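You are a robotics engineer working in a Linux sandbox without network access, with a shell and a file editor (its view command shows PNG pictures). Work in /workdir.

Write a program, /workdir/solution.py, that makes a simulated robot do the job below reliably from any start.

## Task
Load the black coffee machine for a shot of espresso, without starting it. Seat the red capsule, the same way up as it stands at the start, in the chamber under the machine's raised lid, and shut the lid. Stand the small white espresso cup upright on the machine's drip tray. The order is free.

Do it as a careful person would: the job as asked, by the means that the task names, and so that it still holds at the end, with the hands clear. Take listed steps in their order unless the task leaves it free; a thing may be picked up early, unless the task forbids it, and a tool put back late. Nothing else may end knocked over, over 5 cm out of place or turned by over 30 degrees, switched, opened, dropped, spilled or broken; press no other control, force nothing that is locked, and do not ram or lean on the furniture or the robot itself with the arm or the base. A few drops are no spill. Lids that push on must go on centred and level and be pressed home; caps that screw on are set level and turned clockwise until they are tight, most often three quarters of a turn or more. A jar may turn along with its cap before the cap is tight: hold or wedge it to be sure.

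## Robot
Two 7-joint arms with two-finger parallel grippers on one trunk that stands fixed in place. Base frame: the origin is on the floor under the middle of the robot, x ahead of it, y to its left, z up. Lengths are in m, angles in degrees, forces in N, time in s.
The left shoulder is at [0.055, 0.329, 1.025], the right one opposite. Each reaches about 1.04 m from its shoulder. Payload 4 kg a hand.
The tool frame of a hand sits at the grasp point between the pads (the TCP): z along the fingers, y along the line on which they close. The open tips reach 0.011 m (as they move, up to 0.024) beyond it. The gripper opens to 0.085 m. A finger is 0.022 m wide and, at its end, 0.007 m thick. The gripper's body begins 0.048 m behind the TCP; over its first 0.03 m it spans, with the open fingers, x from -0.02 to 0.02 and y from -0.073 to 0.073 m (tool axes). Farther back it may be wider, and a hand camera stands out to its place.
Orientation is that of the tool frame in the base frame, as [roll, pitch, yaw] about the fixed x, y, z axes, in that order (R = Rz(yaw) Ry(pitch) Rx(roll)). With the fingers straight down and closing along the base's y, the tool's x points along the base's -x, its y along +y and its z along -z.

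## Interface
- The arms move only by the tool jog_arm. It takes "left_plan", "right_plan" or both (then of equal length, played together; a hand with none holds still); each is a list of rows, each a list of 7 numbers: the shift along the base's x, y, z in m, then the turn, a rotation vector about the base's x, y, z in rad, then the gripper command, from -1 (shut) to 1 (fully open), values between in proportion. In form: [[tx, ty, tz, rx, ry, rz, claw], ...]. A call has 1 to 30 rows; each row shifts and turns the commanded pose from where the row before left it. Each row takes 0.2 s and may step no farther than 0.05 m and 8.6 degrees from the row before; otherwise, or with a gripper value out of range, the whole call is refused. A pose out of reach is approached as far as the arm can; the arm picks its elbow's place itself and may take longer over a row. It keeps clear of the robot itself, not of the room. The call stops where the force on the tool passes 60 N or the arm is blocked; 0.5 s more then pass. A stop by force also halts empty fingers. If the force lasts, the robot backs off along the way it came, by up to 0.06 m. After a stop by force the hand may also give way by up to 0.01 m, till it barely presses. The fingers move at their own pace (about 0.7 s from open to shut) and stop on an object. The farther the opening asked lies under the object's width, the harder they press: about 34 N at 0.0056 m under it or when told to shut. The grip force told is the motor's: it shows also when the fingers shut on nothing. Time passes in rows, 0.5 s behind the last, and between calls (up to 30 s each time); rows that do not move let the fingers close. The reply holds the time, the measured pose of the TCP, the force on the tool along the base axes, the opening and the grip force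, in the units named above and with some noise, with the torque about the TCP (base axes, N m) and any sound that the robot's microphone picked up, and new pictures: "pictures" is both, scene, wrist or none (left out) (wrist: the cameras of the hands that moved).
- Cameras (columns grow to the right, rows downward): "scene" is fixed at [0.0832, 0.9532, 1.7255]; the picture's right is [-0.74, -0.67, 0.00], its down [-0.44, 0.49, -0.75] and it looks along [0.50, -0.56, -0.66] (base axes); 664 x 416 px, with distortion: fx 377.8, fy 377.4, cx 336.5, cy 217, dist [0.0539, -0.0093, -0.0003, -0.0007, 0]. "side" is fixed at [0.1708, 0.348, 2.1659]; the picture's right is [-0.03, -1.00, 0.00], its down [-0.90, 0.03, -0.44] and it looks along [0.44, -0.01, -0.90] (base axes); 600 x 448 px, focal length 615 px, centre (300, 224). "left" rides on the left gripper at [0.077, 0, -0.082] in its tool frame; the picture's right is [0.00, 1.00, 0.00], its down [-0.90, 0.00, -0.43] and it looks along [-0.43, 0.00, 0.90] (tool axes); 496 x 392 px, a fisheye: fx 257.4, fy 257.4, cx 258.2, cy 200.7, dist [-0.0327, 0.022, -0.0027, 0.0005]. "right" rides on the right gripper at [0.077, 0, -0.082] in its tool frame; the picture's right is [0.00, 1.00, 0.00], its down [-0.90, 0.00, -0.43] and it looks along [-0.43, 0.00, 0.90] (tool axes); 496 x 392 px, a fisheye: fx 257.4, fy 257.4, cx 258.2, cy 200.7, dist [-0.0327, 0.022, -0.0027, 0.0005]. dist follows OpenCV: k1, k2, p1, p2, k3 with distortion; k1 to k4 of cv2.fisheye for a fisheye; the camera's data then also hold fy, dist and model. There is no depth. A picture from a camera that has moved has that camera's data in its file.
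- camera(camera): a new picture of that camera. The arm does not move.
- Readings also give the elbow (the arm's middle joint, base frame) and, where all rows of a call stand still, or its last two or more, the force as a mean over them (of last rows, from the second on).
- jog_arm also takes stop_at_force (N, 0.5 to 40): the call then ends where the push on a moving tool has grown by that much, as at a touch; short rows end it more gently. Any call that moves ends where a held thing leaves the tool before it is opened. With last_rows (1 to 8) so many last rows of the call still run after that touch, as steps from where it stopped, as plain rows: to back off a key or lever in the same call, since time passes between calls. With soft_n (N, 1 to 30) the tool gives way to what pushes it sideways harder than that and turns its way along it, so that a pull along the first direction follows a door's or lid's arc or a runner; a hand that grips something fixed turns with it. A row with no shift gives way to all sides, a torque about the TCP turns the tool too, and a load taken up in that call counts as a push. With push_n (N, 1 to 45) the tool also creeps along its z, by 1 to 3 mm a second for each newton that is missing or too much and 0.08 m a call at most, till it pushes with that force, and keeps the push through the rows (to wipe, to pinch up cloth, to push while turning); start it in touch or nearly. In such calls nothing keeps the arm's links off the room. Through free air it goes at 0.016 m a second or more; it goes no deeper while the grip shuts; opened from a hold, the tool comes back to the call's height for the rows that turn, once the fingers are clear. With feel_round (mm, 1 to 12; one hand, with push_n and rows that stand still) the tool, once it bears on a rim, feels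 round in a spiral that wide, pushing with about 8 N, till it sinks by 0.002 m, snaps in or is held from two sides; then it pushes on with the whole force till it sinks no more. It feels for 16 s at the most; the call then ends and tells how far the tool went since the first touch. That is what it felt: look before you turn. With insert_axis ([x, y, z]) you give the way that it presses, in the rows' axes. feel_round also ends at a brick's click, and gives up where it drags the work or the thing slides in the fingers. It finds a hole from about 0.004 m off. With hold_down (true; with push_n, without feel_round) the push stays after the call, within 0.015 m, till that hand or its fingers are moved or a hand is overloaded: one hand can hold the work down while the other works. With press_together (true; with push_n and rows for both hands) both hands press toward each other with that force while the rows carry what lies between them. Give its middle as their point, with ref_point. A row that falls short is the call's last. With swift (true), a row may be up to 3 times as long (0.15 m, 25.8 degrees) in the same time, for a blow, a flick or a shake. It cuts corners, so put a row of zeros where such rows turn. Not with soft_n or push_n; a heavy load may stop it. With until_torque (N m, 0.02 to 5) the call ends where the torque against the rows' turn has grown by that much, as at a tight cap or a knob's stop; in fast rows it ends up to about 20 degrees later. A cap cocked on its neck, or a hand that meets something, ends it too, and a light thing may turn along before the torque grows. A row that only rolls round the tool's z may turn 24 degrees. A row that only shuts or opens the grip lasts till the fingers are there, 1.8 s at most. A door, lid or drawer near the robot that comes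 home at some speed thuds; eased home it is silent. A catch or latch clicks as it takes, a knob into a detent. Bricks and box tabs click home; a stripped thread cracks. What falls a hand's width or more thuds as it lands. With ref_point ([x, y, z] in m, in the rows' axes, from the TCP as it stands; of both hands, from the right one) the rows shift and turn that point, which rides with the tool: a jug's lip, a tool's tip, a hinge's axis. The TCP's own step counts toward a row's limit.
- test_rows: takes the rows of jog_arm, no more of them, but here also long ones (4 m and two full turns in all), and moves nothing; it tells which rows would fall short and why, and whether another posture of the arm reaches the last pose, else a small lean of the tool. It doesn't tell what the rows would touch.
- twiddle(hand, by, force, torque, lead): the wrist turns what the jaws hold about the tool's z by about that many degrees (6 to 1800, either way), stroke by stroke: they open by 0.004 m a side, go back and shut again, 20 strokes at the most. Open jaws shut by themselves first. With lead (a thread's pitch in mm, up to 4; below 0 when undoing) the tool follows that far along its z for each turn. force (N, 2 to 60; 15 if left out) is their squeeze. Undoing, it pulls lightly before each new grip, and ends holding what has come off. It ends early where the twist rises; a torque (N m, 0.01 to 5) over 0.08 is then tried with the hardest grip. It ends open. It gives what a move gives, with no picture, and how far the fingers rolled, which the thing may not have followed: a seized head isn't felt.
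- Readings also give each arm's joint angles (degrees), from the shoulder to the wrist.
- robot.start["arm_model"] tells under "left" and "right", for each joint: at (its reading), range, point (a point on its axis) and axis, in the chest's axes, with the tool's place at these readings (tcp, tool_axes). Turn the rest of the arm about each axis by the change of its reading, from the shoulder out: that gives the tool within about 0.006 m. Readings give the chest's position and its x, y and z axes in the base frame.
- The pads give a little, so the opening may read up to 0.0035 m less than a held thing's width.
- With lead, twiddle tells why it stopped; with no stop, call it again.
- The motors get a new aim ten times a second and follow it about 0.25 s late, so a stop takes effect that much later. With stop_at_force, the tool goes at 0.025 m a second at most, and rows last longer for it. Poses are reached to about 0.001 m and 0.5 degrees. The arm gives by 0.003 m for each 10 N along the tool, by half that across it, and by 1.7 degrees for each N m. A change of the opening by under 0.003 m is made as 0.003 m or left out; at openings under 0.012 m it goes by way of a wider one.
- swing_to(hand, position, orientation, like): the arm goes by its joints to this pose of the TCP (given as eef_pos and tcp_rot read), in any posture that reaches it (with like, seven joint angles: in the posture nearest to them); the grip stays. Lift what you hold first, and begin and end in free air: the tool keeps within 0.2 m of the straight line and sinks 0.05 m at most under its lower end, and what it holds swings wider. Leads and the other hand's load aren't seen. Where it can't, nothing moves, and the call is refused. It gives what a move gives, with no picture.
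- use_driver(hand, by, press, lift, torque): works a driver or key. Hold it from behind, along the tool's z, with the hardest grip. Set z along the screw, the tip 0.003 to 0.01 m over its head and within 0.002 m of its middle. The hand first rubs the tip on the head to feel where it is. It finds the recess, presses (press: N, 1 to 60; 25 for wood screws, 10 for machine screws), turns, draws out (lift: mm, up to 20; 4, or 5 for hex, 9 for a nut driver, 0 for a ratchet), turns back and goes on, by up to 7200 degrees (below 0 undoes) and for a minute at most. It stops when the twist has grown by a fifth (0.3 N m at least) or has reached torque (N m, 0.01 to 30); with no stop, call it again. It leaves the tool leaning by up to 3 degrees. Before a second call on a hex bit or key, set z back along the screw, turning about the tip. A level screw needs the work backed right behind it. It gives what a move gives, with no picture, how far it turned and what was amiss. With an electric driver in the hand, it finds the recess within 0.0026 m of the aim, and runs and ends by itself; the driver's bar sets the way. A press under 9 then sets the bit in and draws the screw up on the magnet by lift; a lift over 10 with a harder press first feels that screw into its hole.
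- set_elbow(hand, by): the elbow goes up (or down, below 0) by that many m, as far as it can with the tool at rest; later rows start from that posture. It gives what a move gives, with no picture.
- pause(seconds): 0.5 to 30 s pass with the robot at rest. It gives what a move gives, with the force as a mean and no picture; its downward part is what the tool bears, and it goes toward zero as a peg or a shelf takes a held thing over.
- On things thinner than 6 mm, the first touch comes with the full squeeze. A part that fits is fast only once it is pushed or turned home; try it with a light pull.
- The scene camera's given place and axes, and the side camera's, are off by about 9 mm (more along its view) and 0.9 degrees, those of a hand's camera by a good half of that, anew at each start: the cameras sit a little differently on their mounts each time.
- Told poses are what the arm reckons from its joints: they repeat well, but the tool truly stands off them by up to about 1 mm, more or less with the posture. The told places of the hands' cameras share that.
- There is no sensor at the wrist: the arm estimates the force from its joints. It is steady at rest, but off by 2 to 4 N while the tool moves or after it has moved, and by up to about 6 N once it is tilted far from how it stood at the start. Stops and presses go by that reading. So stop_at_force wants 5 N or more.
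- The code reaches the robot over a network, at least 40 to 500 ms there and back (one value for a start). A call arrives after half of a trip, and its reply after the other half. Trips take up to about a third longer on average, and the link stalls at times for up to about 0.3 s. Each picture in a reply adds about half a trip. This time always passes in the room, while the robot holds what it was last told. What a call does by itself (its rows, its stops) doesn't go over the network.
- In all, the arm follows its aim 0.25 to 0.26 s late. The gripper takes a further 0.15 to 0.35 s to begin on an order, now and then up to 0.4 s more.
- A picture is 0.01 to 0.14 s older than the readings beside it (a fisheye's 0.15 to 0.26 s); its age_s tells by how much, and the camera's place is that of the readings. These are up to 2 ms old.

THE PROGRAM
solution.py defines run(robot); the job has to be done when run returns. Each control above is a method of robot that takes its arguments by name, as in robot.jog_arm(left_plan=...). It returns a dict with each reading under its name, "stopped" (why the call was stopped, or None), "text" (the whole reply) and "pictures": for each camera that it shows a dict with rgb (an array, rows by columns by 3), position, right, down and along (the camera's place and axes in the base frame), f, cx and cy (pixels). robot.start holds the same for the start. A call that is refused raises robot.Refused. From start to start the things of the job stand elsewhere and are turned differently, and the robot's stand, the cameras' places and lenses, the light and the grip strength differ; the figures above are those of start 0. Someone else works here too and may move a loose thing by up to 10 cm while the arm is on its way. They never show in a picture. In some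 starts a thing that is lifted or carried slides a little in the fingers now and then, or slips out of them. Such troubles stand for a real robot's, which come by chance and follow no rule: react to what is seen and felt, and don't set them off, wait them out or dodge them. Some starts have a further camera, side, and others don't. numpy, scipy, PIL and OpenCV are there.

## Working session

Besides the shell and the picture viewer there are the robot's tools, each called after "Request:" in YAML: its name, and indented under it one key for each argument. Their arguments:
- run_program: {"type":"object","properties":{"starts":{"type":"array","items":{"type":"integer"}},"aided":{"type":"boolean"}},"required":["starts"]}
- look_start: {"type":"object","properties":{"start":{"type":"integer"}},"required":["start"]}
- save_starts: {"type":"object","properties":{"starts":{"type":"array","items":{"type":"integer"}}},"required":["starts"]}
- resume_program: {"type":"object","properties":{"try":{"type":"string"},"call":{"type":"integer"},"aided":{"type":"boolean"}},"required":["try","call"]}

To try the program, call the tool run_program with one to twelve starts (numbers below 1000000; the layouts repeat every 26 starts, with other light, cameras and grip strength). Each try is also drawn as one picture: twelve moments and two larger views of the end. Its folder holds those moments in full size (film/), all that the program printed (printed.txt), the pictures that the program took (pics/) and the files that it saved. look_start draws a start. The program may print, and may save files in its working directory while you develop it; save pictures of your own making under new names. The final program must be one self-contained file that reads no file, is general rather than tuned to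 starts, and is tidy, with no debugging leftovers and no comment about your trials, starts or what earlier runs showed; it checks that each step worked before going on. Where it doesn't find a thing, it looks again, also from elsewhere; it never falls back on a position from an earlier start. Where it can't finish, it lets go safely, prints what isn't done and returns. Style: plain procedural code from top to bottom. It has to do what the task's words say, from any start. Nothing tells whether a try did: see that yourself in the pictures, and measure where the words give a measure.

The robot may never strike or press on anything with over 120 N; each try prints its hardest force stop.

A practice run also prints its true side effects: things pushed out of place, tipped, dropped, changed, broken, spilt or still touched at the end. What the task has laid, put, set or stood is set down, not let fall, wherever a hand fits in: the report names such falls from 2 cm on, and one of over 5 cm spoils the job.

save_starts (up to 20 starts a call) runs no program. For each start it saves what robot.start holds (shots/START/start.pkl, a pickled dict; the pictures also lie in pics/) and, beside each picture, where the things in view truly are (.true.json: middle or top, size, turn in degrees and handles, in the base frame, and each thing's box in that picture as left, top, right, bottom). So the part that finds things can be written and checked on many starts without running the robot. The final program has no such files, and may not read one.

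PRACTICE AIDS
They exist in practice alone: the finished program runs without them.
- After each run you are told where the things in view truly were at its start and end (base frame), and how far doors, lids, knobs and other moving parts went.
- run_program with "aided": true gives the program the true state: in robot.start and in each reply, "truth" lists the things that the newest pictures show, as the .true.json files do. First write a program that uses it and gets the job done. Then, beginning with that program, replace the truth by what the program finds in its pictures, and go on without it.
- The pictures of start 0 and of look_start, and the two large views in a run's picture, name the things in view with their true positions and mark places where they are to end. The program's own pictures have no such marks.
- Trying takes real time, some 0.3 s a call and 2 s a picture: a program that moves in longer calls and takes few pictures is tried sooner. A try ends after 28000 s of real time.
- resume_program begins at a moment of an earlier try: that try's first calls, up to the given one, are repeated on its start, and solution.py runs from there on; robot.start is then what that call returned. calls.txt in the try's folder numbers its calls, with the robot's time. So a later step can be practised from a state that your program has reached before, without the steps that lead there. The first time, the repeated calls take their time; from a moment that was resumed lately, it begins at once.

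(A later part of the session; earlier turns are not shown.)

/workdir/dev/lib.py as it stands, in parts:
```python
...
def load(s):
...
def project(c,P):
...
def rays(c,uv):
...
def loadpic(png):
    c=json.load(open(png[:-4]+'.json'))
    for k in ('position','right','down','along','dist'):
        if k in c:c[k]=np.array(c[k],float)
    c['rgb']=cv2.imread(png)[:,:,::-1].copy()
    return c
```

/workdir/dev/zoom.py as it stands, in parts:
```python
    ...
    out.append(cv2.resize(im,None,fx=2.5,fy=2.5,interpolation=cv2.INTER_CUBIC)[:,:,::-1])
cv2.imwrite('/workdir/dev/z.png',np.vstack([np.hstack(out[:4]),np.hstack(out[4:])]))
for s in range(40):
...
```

Request:
run_program:
  starts: [4,5]
  aided: true

```text
start 4: the program ran to its end; ended at 67 s after 48 calls; force stops 0; side effects: none; picture: runs/003_start4/film.png
truly, at the start (base frame, m): coffee capsule middle [0.568, 0.402, 0.933], turned -13.0 degrees; capsule chamber top [0.821, 0.33, 1.11], turned 0.0 degrees; capsule lid middle [0.857, 0.33, 1.195], turned to 62.0 degrees (shut 0.0, open 80.0); espresso cup middle [0.603, 0.156, 0.949], turned -28.0 degrees; coffee machine drip tray top [0.812, 0.33, 0.936], turned 0.0 degrees; hob two zone key middle [0.624, -0.325, 0.926], slid to -0.0 (shut 0.0, open 0.002); hob three zone key middle [0.624, -0.365, 0.926], slid to -0.0 (shut 0.0, open 0.002); hob one zone key middle [0.624, -0.285, 0.926], slid to -0.0 (shut 0.0, open 0.002); hob four zone key middle [0.624, -0.405, 0.926], slid to -0.0 (shut 0.0, open 0.002); hob plus key middle [0.624, -0.225, 0.926], slid to -0.0 (shut 0.0, open 0.002); coffee capsule middle [0.645, 0.27, 0.933], turned 0.0 degrees; hob minus key middle [0.624, -0.185, 0.926], slid to -0.0 (shut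 0.0, open 0.002); oven temperature dial middle [0.564, -0.425, 0.82], turned to 0.0 degrees (shut 0.0, open 260.0); hob power key middle [0.624, -0.145, 0.926], slid to -0.0 (shut 0.0, open 0.002); oven mode dial middle [0.564, -0.085, 0.82], turned to 0.0 degrees (shut 0.0, open 270.0)
truly, at the end (base frame, m): coffee capsule middle [0.568, 0.402, 0.933], turned -13.0 degrees; capsule chamber top [0.821, 0.33, 1.11], turned 0.0 degrees; capsule lid middle [0.857, 0.33, 1.195], turned to 62.0 degrees (shut 0.0, open 80.0); espresso cup middle [0.603, 0.156, 0.949], turned -28.0 degrees; coffee machine drip tray top [0.812, 0.33, 0.936], turned 0.0 degrees; coffee capsule middle [0.645, 0.27, 0.933], turned 0.0 degrees; used capsule pot middle [0.8, 0.195, 0.995], turned 0.0 degrees; hob two zone key middle [0.624, -0.325, 0.926], slid to -0.0 (shut 0.0, open 0.002); hob three zone key middle [0.624, -0.365, 0.926], slid to -0.0 (shut 0.0, open 0.002); hob one zone key middle [0.624, -0.285, 0.926], slid to -0.0 (shut 0.0, open 0.002); hob four zone key middle [0.624, -0.405, 0.926], slid to -0.0 (shut 0.0, open 0.002); kitchen roll middle [0.93, 0.15, 1.04], turned 0.0 degrees; hob plus key middle [0.624, -0.225, 0.926], slid to -0.0 (shut 0.0, open 0.002); hob power key middle [0.624, -0.145, 0.926], slid to -0.0 (shut 0.0, open 0.002); hob minus key middle [0.624, -0.185, 0.926], slid to -0.0 (shut 0.0, open 0.002); kitchen roll holder middle [0.93, 0.15, 1.057], turned 0.0 degrees
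truly, parts that move: capsule lid turns from 0 (shut) to 80 (open) degrees: 62 at the start, 62 to 62 on the way, 62 at the end; hob two zone key slides from 0 (shut) to 2 (open) mm: -0 at the start, -0 to -0 on the way, -0 at the end; hob three zone key slides from 0 (shut) to 2 (open) mm: -0 at the start, -0 to -0 on the way, -0 at the end; hob one zone key slides from 0 (shut) to 2 (open) mm: -0 at the start, -0 to -0 on the way, -0 at the end; hob four zone key slides from 0 (shut) to 2 (open) mm: -0 at the start, -0 to -0 on the way, -0 at the end; hob plus key slides from 0 (shut) to 2 (open) mm: -0 at the start, -0 to -0 on the way, -0 at the end; hob minus key slides from 0 (shut) to 2 (open) mm: -0 at the start, -0 to -0 on the way, -0 at the end; oven temperature dial turns from 0 (shut) to 260 (open) degrees: 0 at the start, 0 to 0 on the way, 0 at the end
 'tilt': 0, 'foot_top_z': [0.92, 0.946]}, {'name': 'capsule chamber', 'top': [0.821, 0.33, 1.11], 'size': [0.04, 0.04], 'yaw': 0.0}, {'name': 'capsule lid', 'centre': [0.857, 0.33, 1.195], 'handles': [[0.827, 0.33, 1.252]], 'moves': 'turns', 'axis': [0.0, 1.0, 0.0], 'pivot': [0.882, 0.33, 1.146], 'now': 62.0, 'shut_open': [0.0, 80.0]}, {'name': 'espresso cup', 'centre': [0.603, 0.156, 0.949], 'size': [0.097, 0.058, 0.058], 'yaw': -28.0, 'tilt': 0, 'foot_top_z': [0.92, 0.978], 'handles': [[0.64, 0.137, 0.953]]}, {'name': 'coffee machine drip tray', 'top': [0.812, 0.33, 0.936], 'size': [0.09, 0.09], 'yaw': 0.0}, {'name': 'coffee capsule', 'centre': [0.645, 0.27, 0.933], 'size': [0.036, 0.036, 0.026], 'yaw': 0.0, 'tilt': 0, 'foot_top_z': [0.92, 0.946]}, {'name': 'used capsule pot', 'centre': [0.8, 0.195, 0.995], 'size': [0.104, 0.1, 0.15], 'yaw': 0.0, 'tilt': 0, 'foot_top_z': [0.92, 1.07]}, {'name': 'hob two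 zone key', 'centre': [0.624, -0.325, 0.926], 'handles': [[0.624, -0.325, 0.928]], 'moves': 'slides', 'axis': [0.0, 0.0, -1.0], 'now': -0.0, 'shut_open': [0.0, 0.002]}, {'name': 'hob three zone key', 'centre': [0.624, -0.365, 0.926], 'handles': [[0.624, -0.365, 0.928]], 'moves': 'slides', 'axis': [0.0, 0.0, -1.0], 'now': -0.0, 'shut_open': [0.0, 0.002]}, {'name': 'hob one zone key', 'centre': [0.624, -0.285, 0.926], 'handles': [[0.624, -0.285, 0.928]], 'moves': 'slides', 'axis': [0.0, 0.0, -1.0], 'now': -0.0, 'shut_open': [0.0, 0.002]}, {'name': 'hob four zone key', 'centre': [0.624, -0.405, 0.926], 'handles': [[0.624, -0.405, 0.928]], 'moves': 'slides', 'axis': [0.0, 0.0, -1.0], 'now': -0.0, 'shut_open': [0.0, 0.002]}, {'name': 'kitchen roll', 'centre': [0.93, 0.15, 1.04], 'size': [0.112, 0.107, 0.225], 'yaw': 0.0, 'tilt': 0, 'foot_top_z': [0.928, 1.153]}, {'name': 'hob plus key', 'centre': [0.624, -0.225, 0.926], 'handles': [[0.624, -0.225, 0.928]], 'moves': 'slides', 'axis': [0.0, 0.0, -1.0], 'now': -0.0, 'shut_open': [0.0, 0.002]}, {'name': 'hob power key', 'centre': [0.624, -0.145, 0.926], 'handles': [[0.624, -0.145, 0.928]], 'moves': 'slides', 'axis': [0.0, 0.0, -1.0], 'now': -0.0, 'shut_open': [0.0, 0.002]}, {'name': 'hob minus key', 'centre': [0.624, -0.185, 0.926], 'handles': [[0.624, -0.185, 0.928]], 'moves': 'slides', 'axis': [0.0, 0.0, -1.0], 'now': -0.0, 'shut_open': [0.0, 0.002]}, {'name': 'kitchen roll holder', 'centre': [0.93, 0.15, 1.057], 'size': [0.124, 0.124, 0.275], 'yaw': 0.0, 'tilt': 0, 'foot_top_z': [0.92, 1.195]}], 'pictures': {}}

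start 5: the program ran to its end; ended at 33 s after 43 calls; force stops 0; side effects: none; picture: runs/003_start5/film.png
truly, at the start (base frame, m): coffee capsule middle [0.704, -0.105, 0.933], turned -105.0 degrees; capsule chamber top [0.849, -0.312, 1.11], turned -45.0 degrees; capsule lid middle [0.874, -0.337, 1.195], turned to 62.0 degrees (shut 0.0, open 80.0); espresso cup middle [0.549, -0.331, 0.949], turned 21.0 degrees; coffee machine drip tray top [0.843, -0.305, 0.936], turned -45.0 degrees; hob power key middle [0.374, -0.508, 0.926], slid to -0.0 (shut 0.0, open 0.002); hob minus key middle [0.346, -0.537, 0.926], slid to -0.0 (shut 0.0, open 0.002); hob plus key middle [0.317, -0.565, 0.926], slid to -0.0 (shut 0.0, open 0.002); oven mode dial middle [0.374, -0.423, 0.82], turned to 0.0 degrees (shut 0.0, open 270.0); hob one zone key middle [0.275, -0.607, 0.926], slid to -0.0 (shut 0.0, open 0.002); coffee capsule middle [0.682, -0.23, 0.933], turned -45.0 degrees; hob two zone key middle [0.247, -0.636, 0.926], slid to -0.0 (shut 0.0, open 0.002); used capsule pot middle [0.739, -0.392, 0.995], turned -45.0 degrees; hob three zone key middle [0.218, -0.664, 0.926], slid to -0.0 (shut 0.0, open 0.002); hob four zone key middle [0.19, -0.692, 0.926], slid to -0.0 (shut 0.0, open 0.002)
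truly, at the end (base frame, m): coffee capsule middle [0.704, -0.105, 0.933], turned -105.0 degrees; capsule chamber top [0.849, -0.312, 1.11], turned -45.0 degrees; capsule lid middle [0.874, -0.337, 1.195], turned to 62.0 degrees (shut 0.0, open 80.0); espresso cup middle [0.549, -0.331, 0.949], turned 21.0 degrees; coffee machine drip tray top [0.843, -0.305, 0.936], turned -45.0 degrees; hob power key middle [0.374, -0.508, 0.926], slid to -0.0 (shut 0.0, open 0.002); hob minus key middle [0.346, -0.537, 0.926], slid to -0.0 (shut 0.0, open 0.002); oven mode dial middle [0.374, -0.423, 0.82], turned to 0.0 degrees (shut 0.0, open 270.0); hob plus key middle [0.317, -0.565, 0.926], slid to -0.0 (shut 0.0, open 0.002); coffee capsule middle [0.682, -0.23, 0.933], turned -45.0 degrees; hob one zone key middle [0.275, -0.607, 0.926], slid to -0.0 (shut 0.0, open 0.002); used capsule pot middle [0.739, -0.392, 0.995], turned -45.0 degrees; hob two zone key middle [0.247, -0.636, 0.926], slid to -0.0 (shut 0.0, open 0.002); hob three zone key middle [0.218, -0.664, 0.926], slid to -0.0 (shut 0.0, open 0.002)
truly, parts that move: capsule lid turns from 0 (shut) to 80 (open) degrees: 62 at the start, 62 to 62 on the way, 62 at the end; hob power key slides from 0 (shut) to 2 (open) mm: -0 at the start, -0 to -0 on the way, -0 at the end; hob minus key slides from 0 (shut) to 2 (open) mm: -0 at the start, -0 to -0 on the way, -0 at the end; hob plus key slides from 0 (shut) to 2 (open) mm: -0 at the start, -0 to -0 on the way, -0 at the end; oven mode dial turns from 0 (shut) to 270 (open) degrees: 0 at the start, 0 to 0 on the way, 0 at the end; hob one zone key slides from 0 (shut) to 2 (open) mm: -0 at the start, -0 to -0 on the way, -0 at the end; hob two zone key slides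 from 0 (shut) to 2 (open) mm: -0 at the start, -0 to -0 on the way, -0 at the end; hob three zone key slides from 0 (shut) to 2 (open) mm: -0 at the start, -0 to -0 on the way, -0 at the end
its end (1 is at the shoulder); short by 0.047 m and 0.0 degrees; no clear posture reaches the last pose from here)', 'truth': [{'name': 'coffee capsule', 'centre': [0.704, -0.105, 0.933], 'size': [0.036, 0.036, 0.026], 'yaw': -105.0, 'tilt': 0, 'foot_top_z': [0.92, 0.946]}, {'name': 'capsule chamber', 'top': [0.849, -0.312, 1.11], 'size': [0.04, 0.04], 'yaw': -45.0}, {'name': 'capsule lid', 'centre': [0.874, -0.337, 1.195], 'handles': [[0.853, -0.316, 1.252]], 'moves': 'turns', 'axis': [0.71, 0.71, 0.0], 'pivot': [0.892, -0.355, 1.146], 'now': 62.0, 'shut_open': [0.0, 80.0]}, {'name': 'espresso cup', 'centre': [0.549, -0.331, 0.949], 'size': [0.097, 0.058, 0.058], 'yaw': 21.0, 'tilt': 0, 'foot_top_z': [0.92, 0.978], 'handles': [[0.588, -0.316, 0.953]]}, {'name': 'coffee machine drip tray', 'top': [0.843, -0.305, 0.936], 'size': [0.09, 0.09], 'yaw': -45.0}, {'name': 'hob power key', 'centre': [0.374, -0.508, 0.926], 'handles': [[0.374, -0.508, 0.928]], 'moves': 'slides', 'axis': [0.0, 0.0, -1.0], 'now': -0.0, 'shut_open': [0.0, 0.002]}, {'name': 'hob minus key', 'centre': [0.346, -0.537, 0.926], 'handles': [[0.346, -0.537, 0.928]], 'moves': 'slides', 'axis': [0.0, 0.0, -1.0], 'now': -0.0, 'shut_open': [0.0, 0.002]}, {'name': 'oven mode dial', 'centre': [0.374, -0.423, 0.82], 'handles': [[0.372, -0.422, 0.82]], 'moves': 'turns', 'axis': [0.71, -0.71, 0.0], 'pivot': [0.382, -0.431, 0.82], 'now': 0.0, 'shut_open': [0.0, 270.0]}, {'name': 'hob plus key', 'centre': [0.317, -0.565, 0.926], 'handles': [[0.317, -0.565, 0.928]], 'moves': 'slides', 'axis': [0.0, 0.0, -1.0], 'now': -0.0, 'shut_open':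 [0.0, 0.002]}, {'name': 'coffee capsule', 'centre': [0.682, -0.23, 0.933], 'size': [0.036, 0.036, 0.026], 'yaw': -45.0, 'tilt': 0, 'foot_top_z': [0.92, 0.946]}, {'name': 'hob one zone key', 'centre': [0.275, -0.607, 0.926], 'handles': [[0.275, -0.607, 0.928]], 'moves': 'slides', 'axis': [0.0, 0.0, -1.0], 'now': -0.0, 'shut_open': [0.0, 0.002]}, {'name': 'used capsule pot', 'centre': [0.739, -0.392, 0.995], 'size': [0.104, 0.1, 0.15], 'yaw': -45.0, 'tilt': 0, 'foot_top_z': [0.92, 1.07]}, {'name': 'hob two zone key', 'centre': [0.247, -0.636, 0.926], 'handles': [[0.247, -0.636, 0.928]], 'moves': 'slides', 'axis': [0.0, 0.0, -1.0], 'now': -0.0, 'shut_open': [0.0, 0.002]}, {'name': 'hob three zone key', 'centre': [0.218, -0.664, 0.926], 'handles': [[0.218, -0.664, 0.928]], 'moves': 'slides', 'axis': [0.0, 0.0, -1.0], 'now': -0.0, 'shut_open': [0.0, 0.002]}], 'pictures': {}}
```

```bash
cd /workdir; ls runs/003_start4 runs/003_start4/pics | tr '\n' ' '; for s in 4 5; do cut -c1-420 runs/003_start$s/printed.txt | grep -v '^right_\|^chest\|^left_' ; done; cat runs/003_start4/calls.txt | cut -c1-100 | head -30
```

```text
runs/003_start4: calls.txt film film.png log.pkl pics printed.txt solution.py  runs/003_start4/pics: 000_left.json 000_left.png 000_right.json 000_right.png 000_scene.json 000_scene.png 000_side.json 000_side.png 005_left.json 005_left.png 006_scene.json 006_scene.png 008_left.json 008_left.png 009_scene.json 009_scene.png 010_side.json 010_side.png 012_left.json 012_left.png 013_scene.json 013_scene.png 014_side.json 014_side.png 016_left.json 016_left.png 018_left.json 018_left.png 021_left.json 021_left.png 023_left.json 023_left.png 026_left.json 026_left.png 028_left.json 028_left.png 029_scene.json 029_scene.png 031_left.json 031_left.png 032_scene.json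 032_scene.png 034_left.json 034_left.png 035_scene.json 035_scene.png 037_left.json 037_left.png 038_scene.json 038_scene.png 040_left.json 040_left.png 043_left.json 043_left.png 044_scene.json 044_scene.png 048_left.json 048_left.png 050_left.json 050_left.png 051_scene.json 051_scene.png [-0.447  0.005  1.179] err [ 0.0004 -0.0006 -0.0001] 0.1 None [-113.6, -6.4, -100.4, 80.2, -6.4, 98.7, -77.9] [-0.752 -0.054  1.442] [-1.8, 0.3, -0.1] 0.0851 3.7
[-0.447  0.005  1.179] err [-0.0001 -0.0006 -0.0006] 0.2 None [-120.7, -3.7, -111.5, 80.6, -3.4, 98.0, 8.4] [-0.756 -0.036  1.444] [-1.1, 1.7, 0.5] 0.0851 7.5
[-0.25  0.    1.2 ] err [0.     0.0002 0.0004] 0.1 None [-119.4, 9.9, -125.6, 107.5, 24.3, 24.5, -19.3] [-0.808  0.051  1.44 ] [-0.3, 0.9, 0.4] 0.0851 10.3
time_s: 10.3
left joints allow a turn about the tool's z of: [240.0, -180.0]
taken
[-0.12  0.    1.2 ] err [ 0.0004  0.0001 -0.0003] 0.4 None [-23.4, 10.9, -27.6, 100.8, 54.0, 6.9, -50.5] [-0.693  0.036  1.439] [-1.0, 2.0, -0.2] 0.0851 14.8
[-0.07  0.    1.18] err [-0.0001  0.0003 -0.0001] 0.4 None [24.5, 17.7, 32.2, 101.1, 52.2, -11.6, -58.6] [-0.639 -0.048  1.425] [-0.4, 1.2, 0.5] 0.0851 19.0
[-0.07  0.    1.18] err [0.     0.0005 0.0004] 0.3 None [24.3, 17.7, 32.1, 101.1, 52.5, -11.8, -58.2] [-0.639 -0.048  1.425] [-0.6, 0.9, 0.6] 0.0291 22.2
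[-0.07  0.    1.18] err [ 0.0005 -0.0003 -0.0008] 0.3 None [25.1, 18.0, 33.3, 101.5, 51.0, -12.7, -57.4] [-0.638 -0.051  1.424] [-1.4, 1.2, 0.9] 0.0 24.4
[-0.1  -0.06  1.19] err [-0.0005 -0.0005  0.    ] 0.5 None [70.3, 35.7, 75.6, 93.5, 21.1, 17.3, -60.6] [-0.667 -0.232  1.363] [-0.7, 0.9, 0.0] 0.0848 27.1
[-0.1   0.08  1.19] err [0.0004 0.0003 0.0006] 0.2 None [-23.8, 27.3, 10.4, 81.8, 99.1, -65.5, -77.9] [-0.585  0.084  1.398] [-1.7, 1.5, 0.6] 0.0848 31.1
[-0.16  0.    1.15] err [-0.0003 -0.0002 -0.0002] 0.3 None [15.9, 11.8, 18.7, 126.8, 4.5, -38.4, -6.8] [-0.675 -0.019  1.436] [-0.4, 2.1, 1.6] 0.0848 34.6
[-0.16  0.    1.03] err [0.0003 0.0002 0.0002] 0.3 None [12.1, 31.0, 16.8, 134.7, 4.5, -65.2, -9.9] [-0.546 -0.04   1.384] [-1.1, 0.5, 0.4] 0.0848 37.1
[-0.16  0.    1.03] err [ 0.     -0.0003  0.0002] 0.4 None [12.6, 41.2, 16.9, 136.6, 0.1, -86.4, -11.4] [-0.488 -0.055  1.34 ] [-1.3, 1.7, 1.1] 0.0848 39.7
[-0.14  0.1   1.05] err [-0.0005  0.001   0.    ] 0.3 None [-19.9, 48.9, 29.1, 98.8, 70.2, -99.5, -39.6] [-0.463  0.114  1.299] [-2.0, 2.9, -0.3] 0.0848 43.3
[-0.2  0.   1.1] err [ 0.0006 -0.0004  0.0002] 0.2 None [71.8, 16.2, 76.4, 126.1, 6.0, -14.7, -22.6] [-0.713 -0.114  1.427] [-1.0, 0.7, 1.1] 0.0848 47.5
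[-0.253  0.072  1.083] err [-0.0003  0.0002  0.0008] 0.3 None [66.0, 21.0, 103.3, 121.3, 100.8, -42.6, -96.1] [-0.685 -0.137  1.416] [-0.2, 0.2, -0.9] 0.0848 53.3
[-0.253  0.072  1.008] err [ 0.0004 -0.0002 -0.0007] 0.1 None [48.4, 26.7, 85.5, 130.1, 78.5, -45.3, -74.1] [-0.624 -0.138  1.398] [0.1, 2.2, 0.6] 0.0848 55.7
[-0.253  0.072  1.083] err [ 0.     -0.0002 -0.0001] 0.2 None [66.2, 19.3, 102.2, 121.4, 101.1, -40.8, -96.1] [-0.691 -0.127  1.42 ] [-1.5, 0.5, 0.4] 0.0848 58.5
[-0.218 -0.174  1.099] err [ 0.     -0.0001 -0.0003] 0.1 None [88.6, 46.1, 106.1, 108.7, 107.7, -44.6, -141.7] [-0.74  -0.307  1.312] [-0.3, 2.4, -1.1] 0.0848 61.5
[-0.218 -0.174  1.024] err [-0.0006  0.0001 -0.0001] 0.1 None [85.7, 48.4, 96.3, 116.9, 92.3, -37.0, -128.7] [-0.725 -0.317  1.299] [-0.4, 1.2, -0.1] 0.0848 63.8
[-0.218 -0.174  1.099] err [0.0002 0.     0.0002] 0.4 None [88.5, 45.6, 105.7, 108.2, 109.1, -44.6, -142.7] [-0.74  -0.305  1.315] [-1.7, 2.4, -1.8] 0.0848 66.7
{'stopped': None, 'text': 'left hand would fall short: row 2 (row 2: joint 7 at its end (1 is at the shoulder); short by 0.6 m and 0.0 degrees; no clear posture reaches the last pose from here)', 'left hand would fall short': 'row 2 (row 2: joint 7 at its end (1 is at the shoulder); short by 0.6 m and 0.0 degrees; no clear posture reaches the last pose from here)', 'truth': [{'name': 'coffee capsule', 'centre': [0.56
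[-0.319 -0.352  1.179] err [-0.0006  0.0012 -0.0213] 35.1 None [124.2, -46.7, 53.2, 87.3, 41.2, 117.6, 175.5] [-0.246 -0.619  1.317] [0.1, 0.0, 0.0] 0.0852 2.5
[-0.319 -0.352  1.179] err [-0.0011  0.0018 -0.0216] 125.1 None [124.2, -46.6, 53.3, 87.4, 41.1, 117.5, 175.3] [-0.246 -0.619  1.317] [0.0, 0.0, 0.1] 0.0852 3.5
[-0.25 -0.1   1.2 ] err [-0.2276 -0.127  -0.0432] 110.0 None [124.6, -46.6, 53.4, 87.6, 41.4, 117.5, 175.6] [-0.247 -0.617  1.318] [-0.5, 0.3, 0.3] 0.0852 4.5
time_s: 4.5
right hand out of reach, approached as far as the arm can: row 1 (row 1: joint 6, 7 at its end (1 is at the shoulder); short by 0.017 m and 7.0 degrees)
right joints allow a turn about the tool's z of: [360.0, 0.0]
taken
[-0.12 -0.    1.2 ] err [-0.3889 -0.104  -0.0442] 98.8 None [125.0, -46.3, 53.7, 87.8, 41.7, 117.2, 175.5] [-0.247 -0.615  1.319] [-0.1, 0.1, 0.0] 0.0852 6.4
[-0.07 -0.    1.18] err [-0.4226 -0.0675 -0.0246] 101.2 None [125.4, -46.5, 54.0, 87.7, 42.0, 117.2, 175.9] [-0.247 -0.613  1.318] [-0.7, -0.1, 0.2] 0.0852 8.9
[-0.07 -0.    1.18] err [-0.4209 -0.0657 -0.0255] 100.7 None [125.9, -46.1, 54.4, 87.9, 42.4, 117.1, 175.7] [-0.248 -0.61   1.32 ] [-0.2, 0.5, -0.1] 0.03 11.8
[-0.07 -0.    1.18] err [-0.4193 -0.0651 -0.0265] 100.4 None [126.4, -46.6, 53.9, 88.2, 43.1, 117.3, 175.3] [-0.245 -0.607  1.318] [-0.1, 0.1, 0.1] 0.0 13.8
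[-0.1  -0.06  1.19] err [-0.3547 -0.0431 -0.0364] 117.5 None [126.8, -46.4, 54.0, 88.2, 43.4, 117.4, 175.6] [-0.245 -0.606  1.318] [-0.1, 0.6, 0.4] 0.0848 15.8
[-0.16 -0.    1.15] err [-0.3531 -0.1267  0.0022] 105.3 None [127.2, -46.3, 54.4, 88.3, 43.7, 117.3, 175.6] [-0.246 -0.604  1.319] [-0.2, 0.9, 0.4] 0.0848 17.3
[-0.16 -0.    1.03] err [-0.3508 -0.1246  0.1203] 104.6 None [127.9, -46.2, 54.9, 88.6, 44.2, 117.0, 175.8] [-0.246 -0.599  1.32 ] [-0.2, 0.4, 0.9] 0.0848 18.8
[-0.16 -0.    1.03] err [-0.3483 -0.1231  0.1179] 109.9 None [128.8, -46.0, 55.8, 88.7, 44.7, 117.1, 176.0] [-0.247 -0.595  1.321] [0.2, 1.3, 0.7] 0.0848 20.7
[-0.2  0.   1.1] err [-0.3189 -0.1502  0.0473] 101.8 None [129.7, -46.4, 55.5, 88.8, 45.3, 117.6, 175.6] [-0.244 -0.59   1.319] [0.9, 1.4, 0.5] 0.0848 22.6
[-0.249  0.044  1.083] err [-0.3131 -0.2129  0.0625] 112.0 None [130.4, -46.3, 56.0, 89.0, 45.8, 117.4, 175.8] [-0.245 -0.587  1.319] [0.6, 1.6, 0.5] 0.0848 24.6
[-0.249  0.044  1.008] err [-0.3117 -0.2103  0.1357] 111.4 None [130.6, -46.3, 55.9, 89.7, 46.2, 116.8, 175.7] [-0.245 -0.586  1.32 ] [0.8, 0.8, 0.9] 0.0848 26.1
[-0.249  0.044  1.083] err [-0.3103 -0.2086  0.0596] 110.9 None [131.5, -46.9, 55.6, 89.7, 46.7, 117.3, 175.4] [-0.242 -0.581  1.316] [0.6, 0.6, 1.1] 0.0848 28.0
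[-0.199 -0.226  1.099] err [-0.1553  0.0175  0.0436] 110.7 None [131.6, -46.6, 55.8, 89.8, 46.9, 117.3, 175.3] [-0.242 -0.581  1.317] [0.2, 0.5, 0.9] 0.0848 29.0
[-0.199 -0.226  1.024] err [-0.1545  0.018   0.1172] 110.2 None [131.8, -46.9, 55.8, 90.0, 47.1, 117.2, 175.6] [-0.242 -0.58   1.316] [-0.3, 0.0, 0.5] 0.0848 30.5
[-0.199 -0.226  1.099] err [-0.1545  0.018   0.0413] 109.5 None [132.0, -46.8, 55.8, 90.4, 47.4, 117.2, 175.8] [-0.242 -0.578  1.317] [-0.1, -0.4, 1.0] 0.0848 32.4
{'stopped': None, 'text': 'right hand would fall short: row 1, 2 (row 1: joint 6, 7 at its end (1 is at the shoulder); short by 0.047 m and 0.0 degrees; no clear posture reaches the last pose from here)', 'right hand would fall short': 'row 1, 2 (row 1: joint 6, 7 at its end (1 is at the shoulder); short by 0.047 m and 0.0 degrees; no clear posture reaches the last pose from here)', 'truth': [{'name': 'coffee capsule
1 3.7 s jog_arm
2 7.5 s jog_arm
3 10.3 s jog_arm
4 10.7 s camera
5 11.2 s camera
6 14.8 s jog_arm
7 15.2 s camera
8 15.7 s camera
9 16.1 s camera
10 19.0 s jog_arm
11 19.3 s camera
12 19.8 s camera
13 20.3 s camera
14 22.2 s jog_arm
15 22.6 s camera
16 24.4 s jog_arm
17 24.7 s camera
18 27.1 s jog_arm
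19 27.4 s camera
20 31.1 s jog_arm
21 31.4 s camera
22 34.6 s jog_arm
23 34.9 s camera
24 37.1 s jog_arm
25 37.4 s camera
26 37.9 s camera
27 39.7 s jog_arm
28 40.0 s camera
29 40.5 s camera
30 43.3 s jog_arm
```

View /workdir/runs/003_start4/film.png

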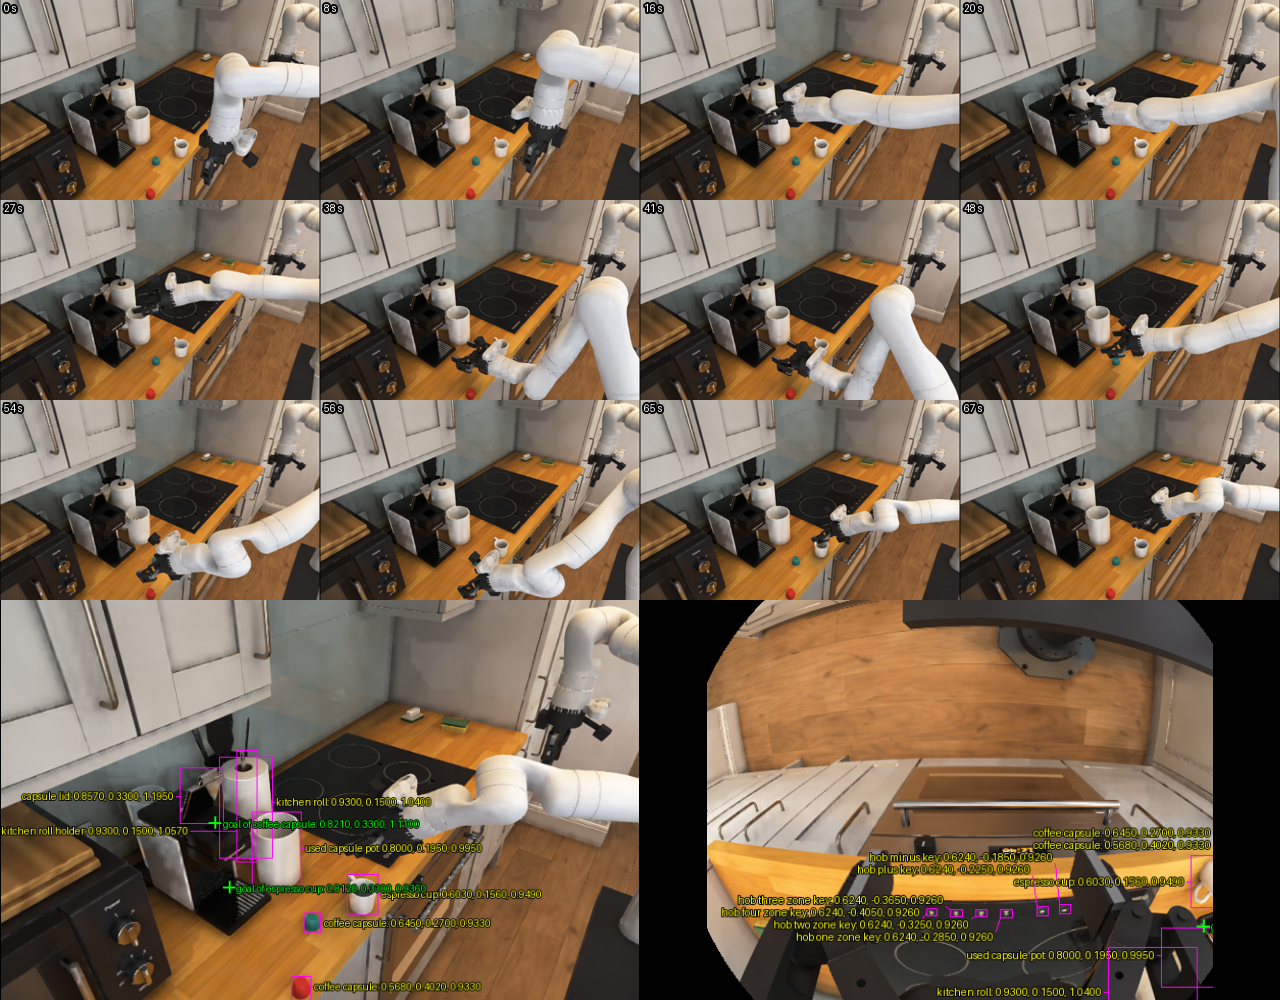

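```bash
cd /workdir; cat > dev/mont.py <<'E'
import sys,cv2,numpy as np
def mont(ims,cols,out):
    H=max(i.shape[0] for i in ims);W=max(i.shape[1] for i in ims)
    ims=[cv2.copyMakeBorder(i,0,H-i.shape[0],0,W-i.shape[1],0) for i in ims]
    while len(ims)%cols: ims.append(ims[0]*0)
    cv2.imwrite(out,np.vstack([np.hstack(ims[i:i+cols]) for i in range(0,len(ims),cols)]))
if __name__=='__main__':
    cols=int(sys.argv[1]);sc=float(sys.argv[2]);g=float(sys.argv[3]);ims=[]
    for f in sys.argv[4:]:
        im=cv2.imread(f);im=(255*(im/255.)**g).astype(np.uint8)
        im=cv2.resize(im,None,fx=sc,fy=sc,interpolation=cv2.INTER_CUBIC if sc>1 else cv2.INTER_AREA)
        cv2.putText(im,f.split('/')[-1][:-4],(3,14),0,.5,(0,255,255),1);ims.append(im)
    mont(ims,cols,'/workdir/dev/z.png')
E
python3 dev/mont.py 4 1 0.75 runs/003_start4/pics/0{05,08,12,16,18,21,23,26,28,31,34,37,40,43,48,50}_left.png
cd dev; python3 -c "
from lib import *
for s in range(40):
    d=load(s)[0];print(s,[int(x) for x in d['left_joint angles']],[int(x) for x in d['right_joint angles']])
" | awk 'NR%2==0'
```

```text
1 [-108, -20, -77, 89, -19, 94, -149] [112, -37, 63, 92, 33, 103, 134]
3 [-98, 5, -28, 86, 2, 89, -110] [-109, -22, -76, 89, -21, 95, -147]
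5 [111, -35, 64, 92, 32, 102, 136] [115, -40, 61, 92, 36, 105, 130]
7 [-98, 5, -28, 86, 2, 89, -110] [-109, -22, -76, 89, -21, 95, -147]
9 [-108, -20, -77, 89, -20, 94, -149] [-109, -22, -76, 89, -21, 95, -147]
11 [111, -35, 64, 92, 32, 102, 136] [115, -40, 61, 92, 36, 105, 130]
13 [111, -35, 64, 92, 32, 102, 136] [114, -40, 61, 92, 36, 105, 130]
15 [111, -35, 64, 92, 32, 102, 136] [114, -39, 61, 92, 36, 105, 130]
17 [-97, 5, -30, 86, 2, 89, -112] [-109, -22, -76, 89, -21, 95, -147]
19 [-97, 5, -30, 86, 2, 89, -113] [-109, -22, -76, 89, -21, 95, -147]
21 [-96, 5, -34, 86, 3, 89, -118] [-109, -22, -76, 89, -21, 95, -147]
23 [-107, -18, -79, 89, -18, 93, -152] [79, 20, 111, 92, -19, 94, -149]
25 [-108, -20, -77, 89, -20, 94, -149] [-109, -22, -76, 89, -21, 95, -147]
27 [-109, -21, -76, 89, -20, 94, -148] [39, 25, 66, 72, -23, 96, -157]
29 [-98, 5, -28, 86, 2, 89, -110] [-109, -22, -76, 89, -21, 95, -147]
31 [111, -35, 64, 92, 32, 102, 136] [115, -40, 61, 92, 36, 105, 130]
33 [-98, 5, -28, 86, 2, 89, -110] [-109, -22, -76, 89, -21, 95, -147]
35 [-108, -20, -77, 89, -20, 94, -149] [-109, -22, -76, 89, -21, 95, -147]
37 [111, -35, 64, 92, 32, 102, 136] [115, -40, 61, 92, 36, 105, 130]
39 [-108, -18, -79, 89, -18, 93, -152] [79, 20, 111, 92, -19, 94, -149]
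```

View /workdir/dev/z.png

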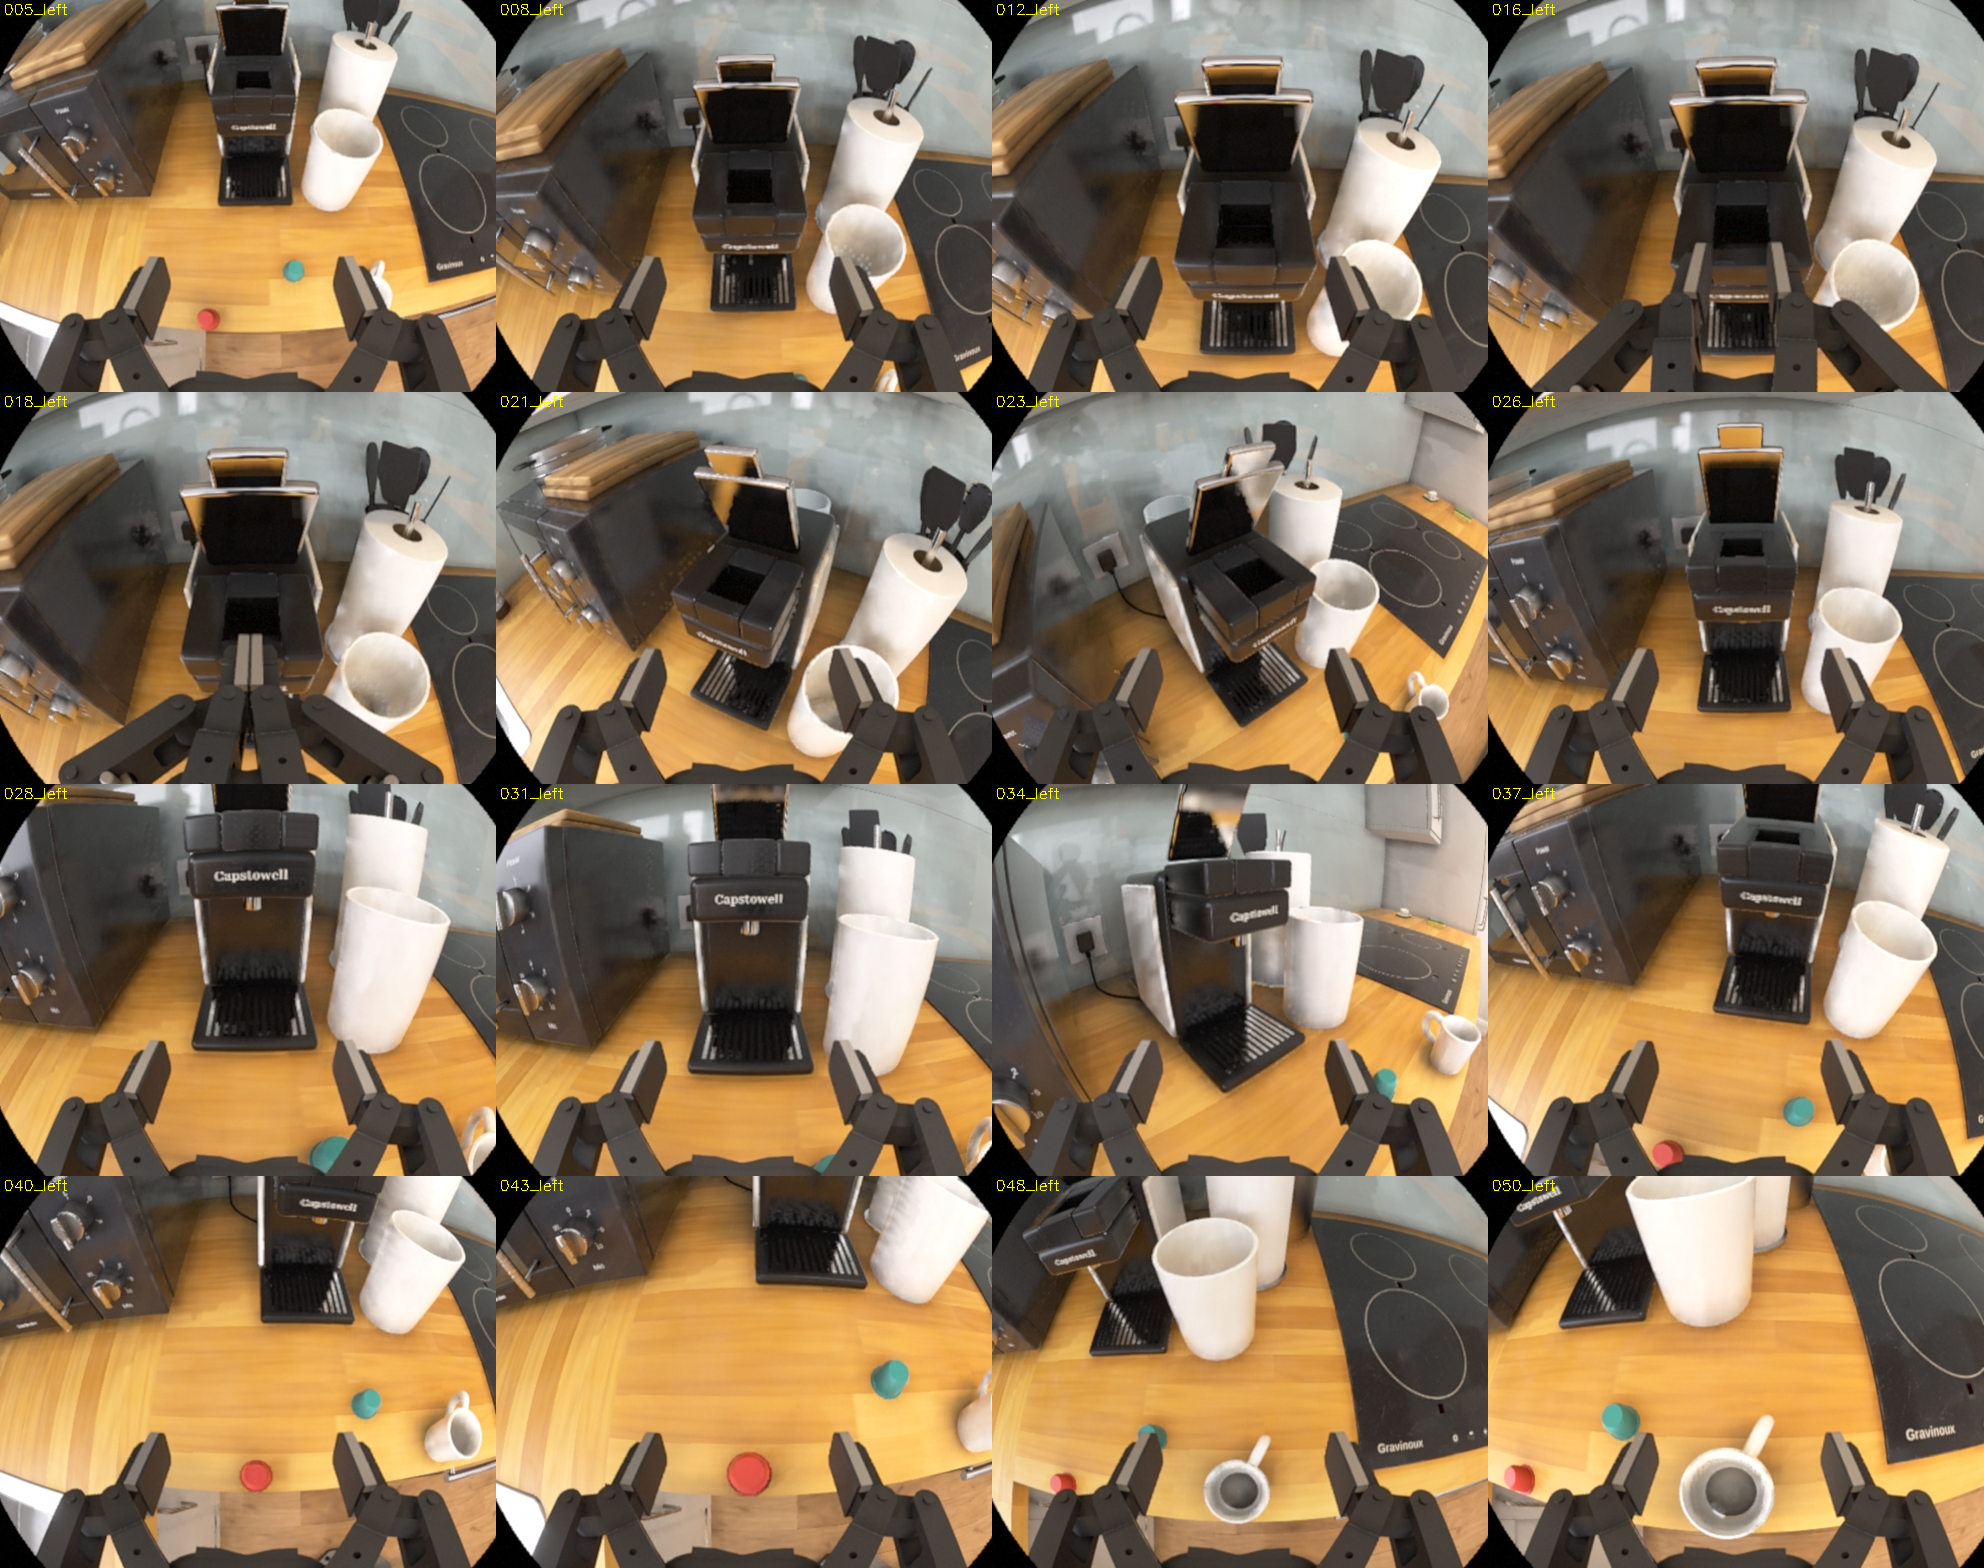

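```bash
cd /workdir/dev; cat > ba.py <<'E'
from lib import *
import sys
from scipy.spatial.transform import Rotation as Rot
from scipy.optimize import least_squares
def corr(c,x):
    B=np.stack([c['right'],c['down'],c['along']],1);u,_,v=np.linalg.svd(B);B=u@v
    c=dict(c);c['position']=c['position']+B@x[:3];B=B@Rot.from_rotvec(x[3:6]).as_matrix()
    c['right'],c['down'],c['along']=B.T;return c
def calib(cs):
    sift=cv2.SIFT_create(contrastThreshold=0.02);F=[]
    for c in cs:
        g=cv2.resize(cv2.cvtColor(c['rgb'],cv2.COLOR_RGB2GRAY),None,fx=2,fy=2,interpolation=cv2.INTER_CUBIC)
        m=np.zeros_like(g);m[:500]=255
        k,d=sift.detectAndCompute(g,m);F.append((np.array([p.pt for p in k])/2-.25-.125,d))
    Ms=[]
    for i in range(len(cs)):
        for j in range(i):
            if np.linalg.norm(cs[i]['position']-cs[j]['position'])<.03:continue
            mm=[a for a,b in cv2.BFMatcher().knnMatch(F[i][1],F[j][1],k=2) if a.distance<.7*b.distance]
            if len(mm)>5: Ms.append((i,j,F[i][0][[m.queryIdx for m in mm]],F[j][0][[m.trainIdx for m in mm]]))
    def res(x):
        C=[corr(c,x) for c in cs];o=[]
        for i,j,a,b in Ms:
            ra,rb=rays(C[i],a+x[6:8]*0),rays(C[j],b);t=C[j]['position']-C[i]['position'];t/=np.linalg.norm(t)
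            o.append(257*(np.cross(ra,rb)@t)/np.sqrt((np.cross(ra,t)**2).sum(1)+(np.cross(rb,t)**2).sum(1)))
        return np.concatenate(o)
    x=np.zeros(8)
    for fs in (2,.5,.25):
        x=least_squares(res,x,loss='cauchy',f_scale=fs,x_scale=.01).x
    r=res(x);print(len(r),np.median(abs(res(x*0))),np.median(abs(r)),x[:3]*1000,np.degrees(x[3:6]))
    return x
if __name__=='__main__':
    fs=sorted(glob.glob('/workdir/runs/003_start4/pics/0*_left.png'))[1:]
    cs=[loadpic(f) for f in fs];x=calib(cs)
    pickle.dump({f[-12:-9]:corr(c,x) for f,c in zip(fs,cs)},open('c4.pkl','wb'))
E
python3 ba.py; cat > z2.py <<'E'
from lib import *
from mont import mont
C=pickle.load(open('c4.pkl','rb'))
out=[]
for k,P in [('012',(0.821,.33,1.15)),('021',(0.821,.33,1.15)),('023',(0.821,.33,1.15)),('043',(0.568,.402,.93)),('050',(0.645,.27,.93)),('034',(0.603,.156,.95))]:
    c=C[k];u,v=project(c,P)[0].astype(int);w=80 if P[2]>1 else 40
    im=cv2.copyMakeBorder(c['rgb'],w,w,w,w,0)[v:v+2*w,u:u+2*w]
    im=(255*(im/255.)**(0.5 if P[2]>1 else 1)).astype(np.uint8)
    out.append(cv2.resize(im,(560,560),interpolation=cv2.INTER_CUBIC)[:,:,::-1])
mont(out,3,'z.png')
E
python3 z2.py
```

```text
2491 9.946967219185767 9.962203595748486 [ 5.00825778 -4.52427546 -5.75326297] [-0.34805747 -0.08064857  0.42742045]
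```

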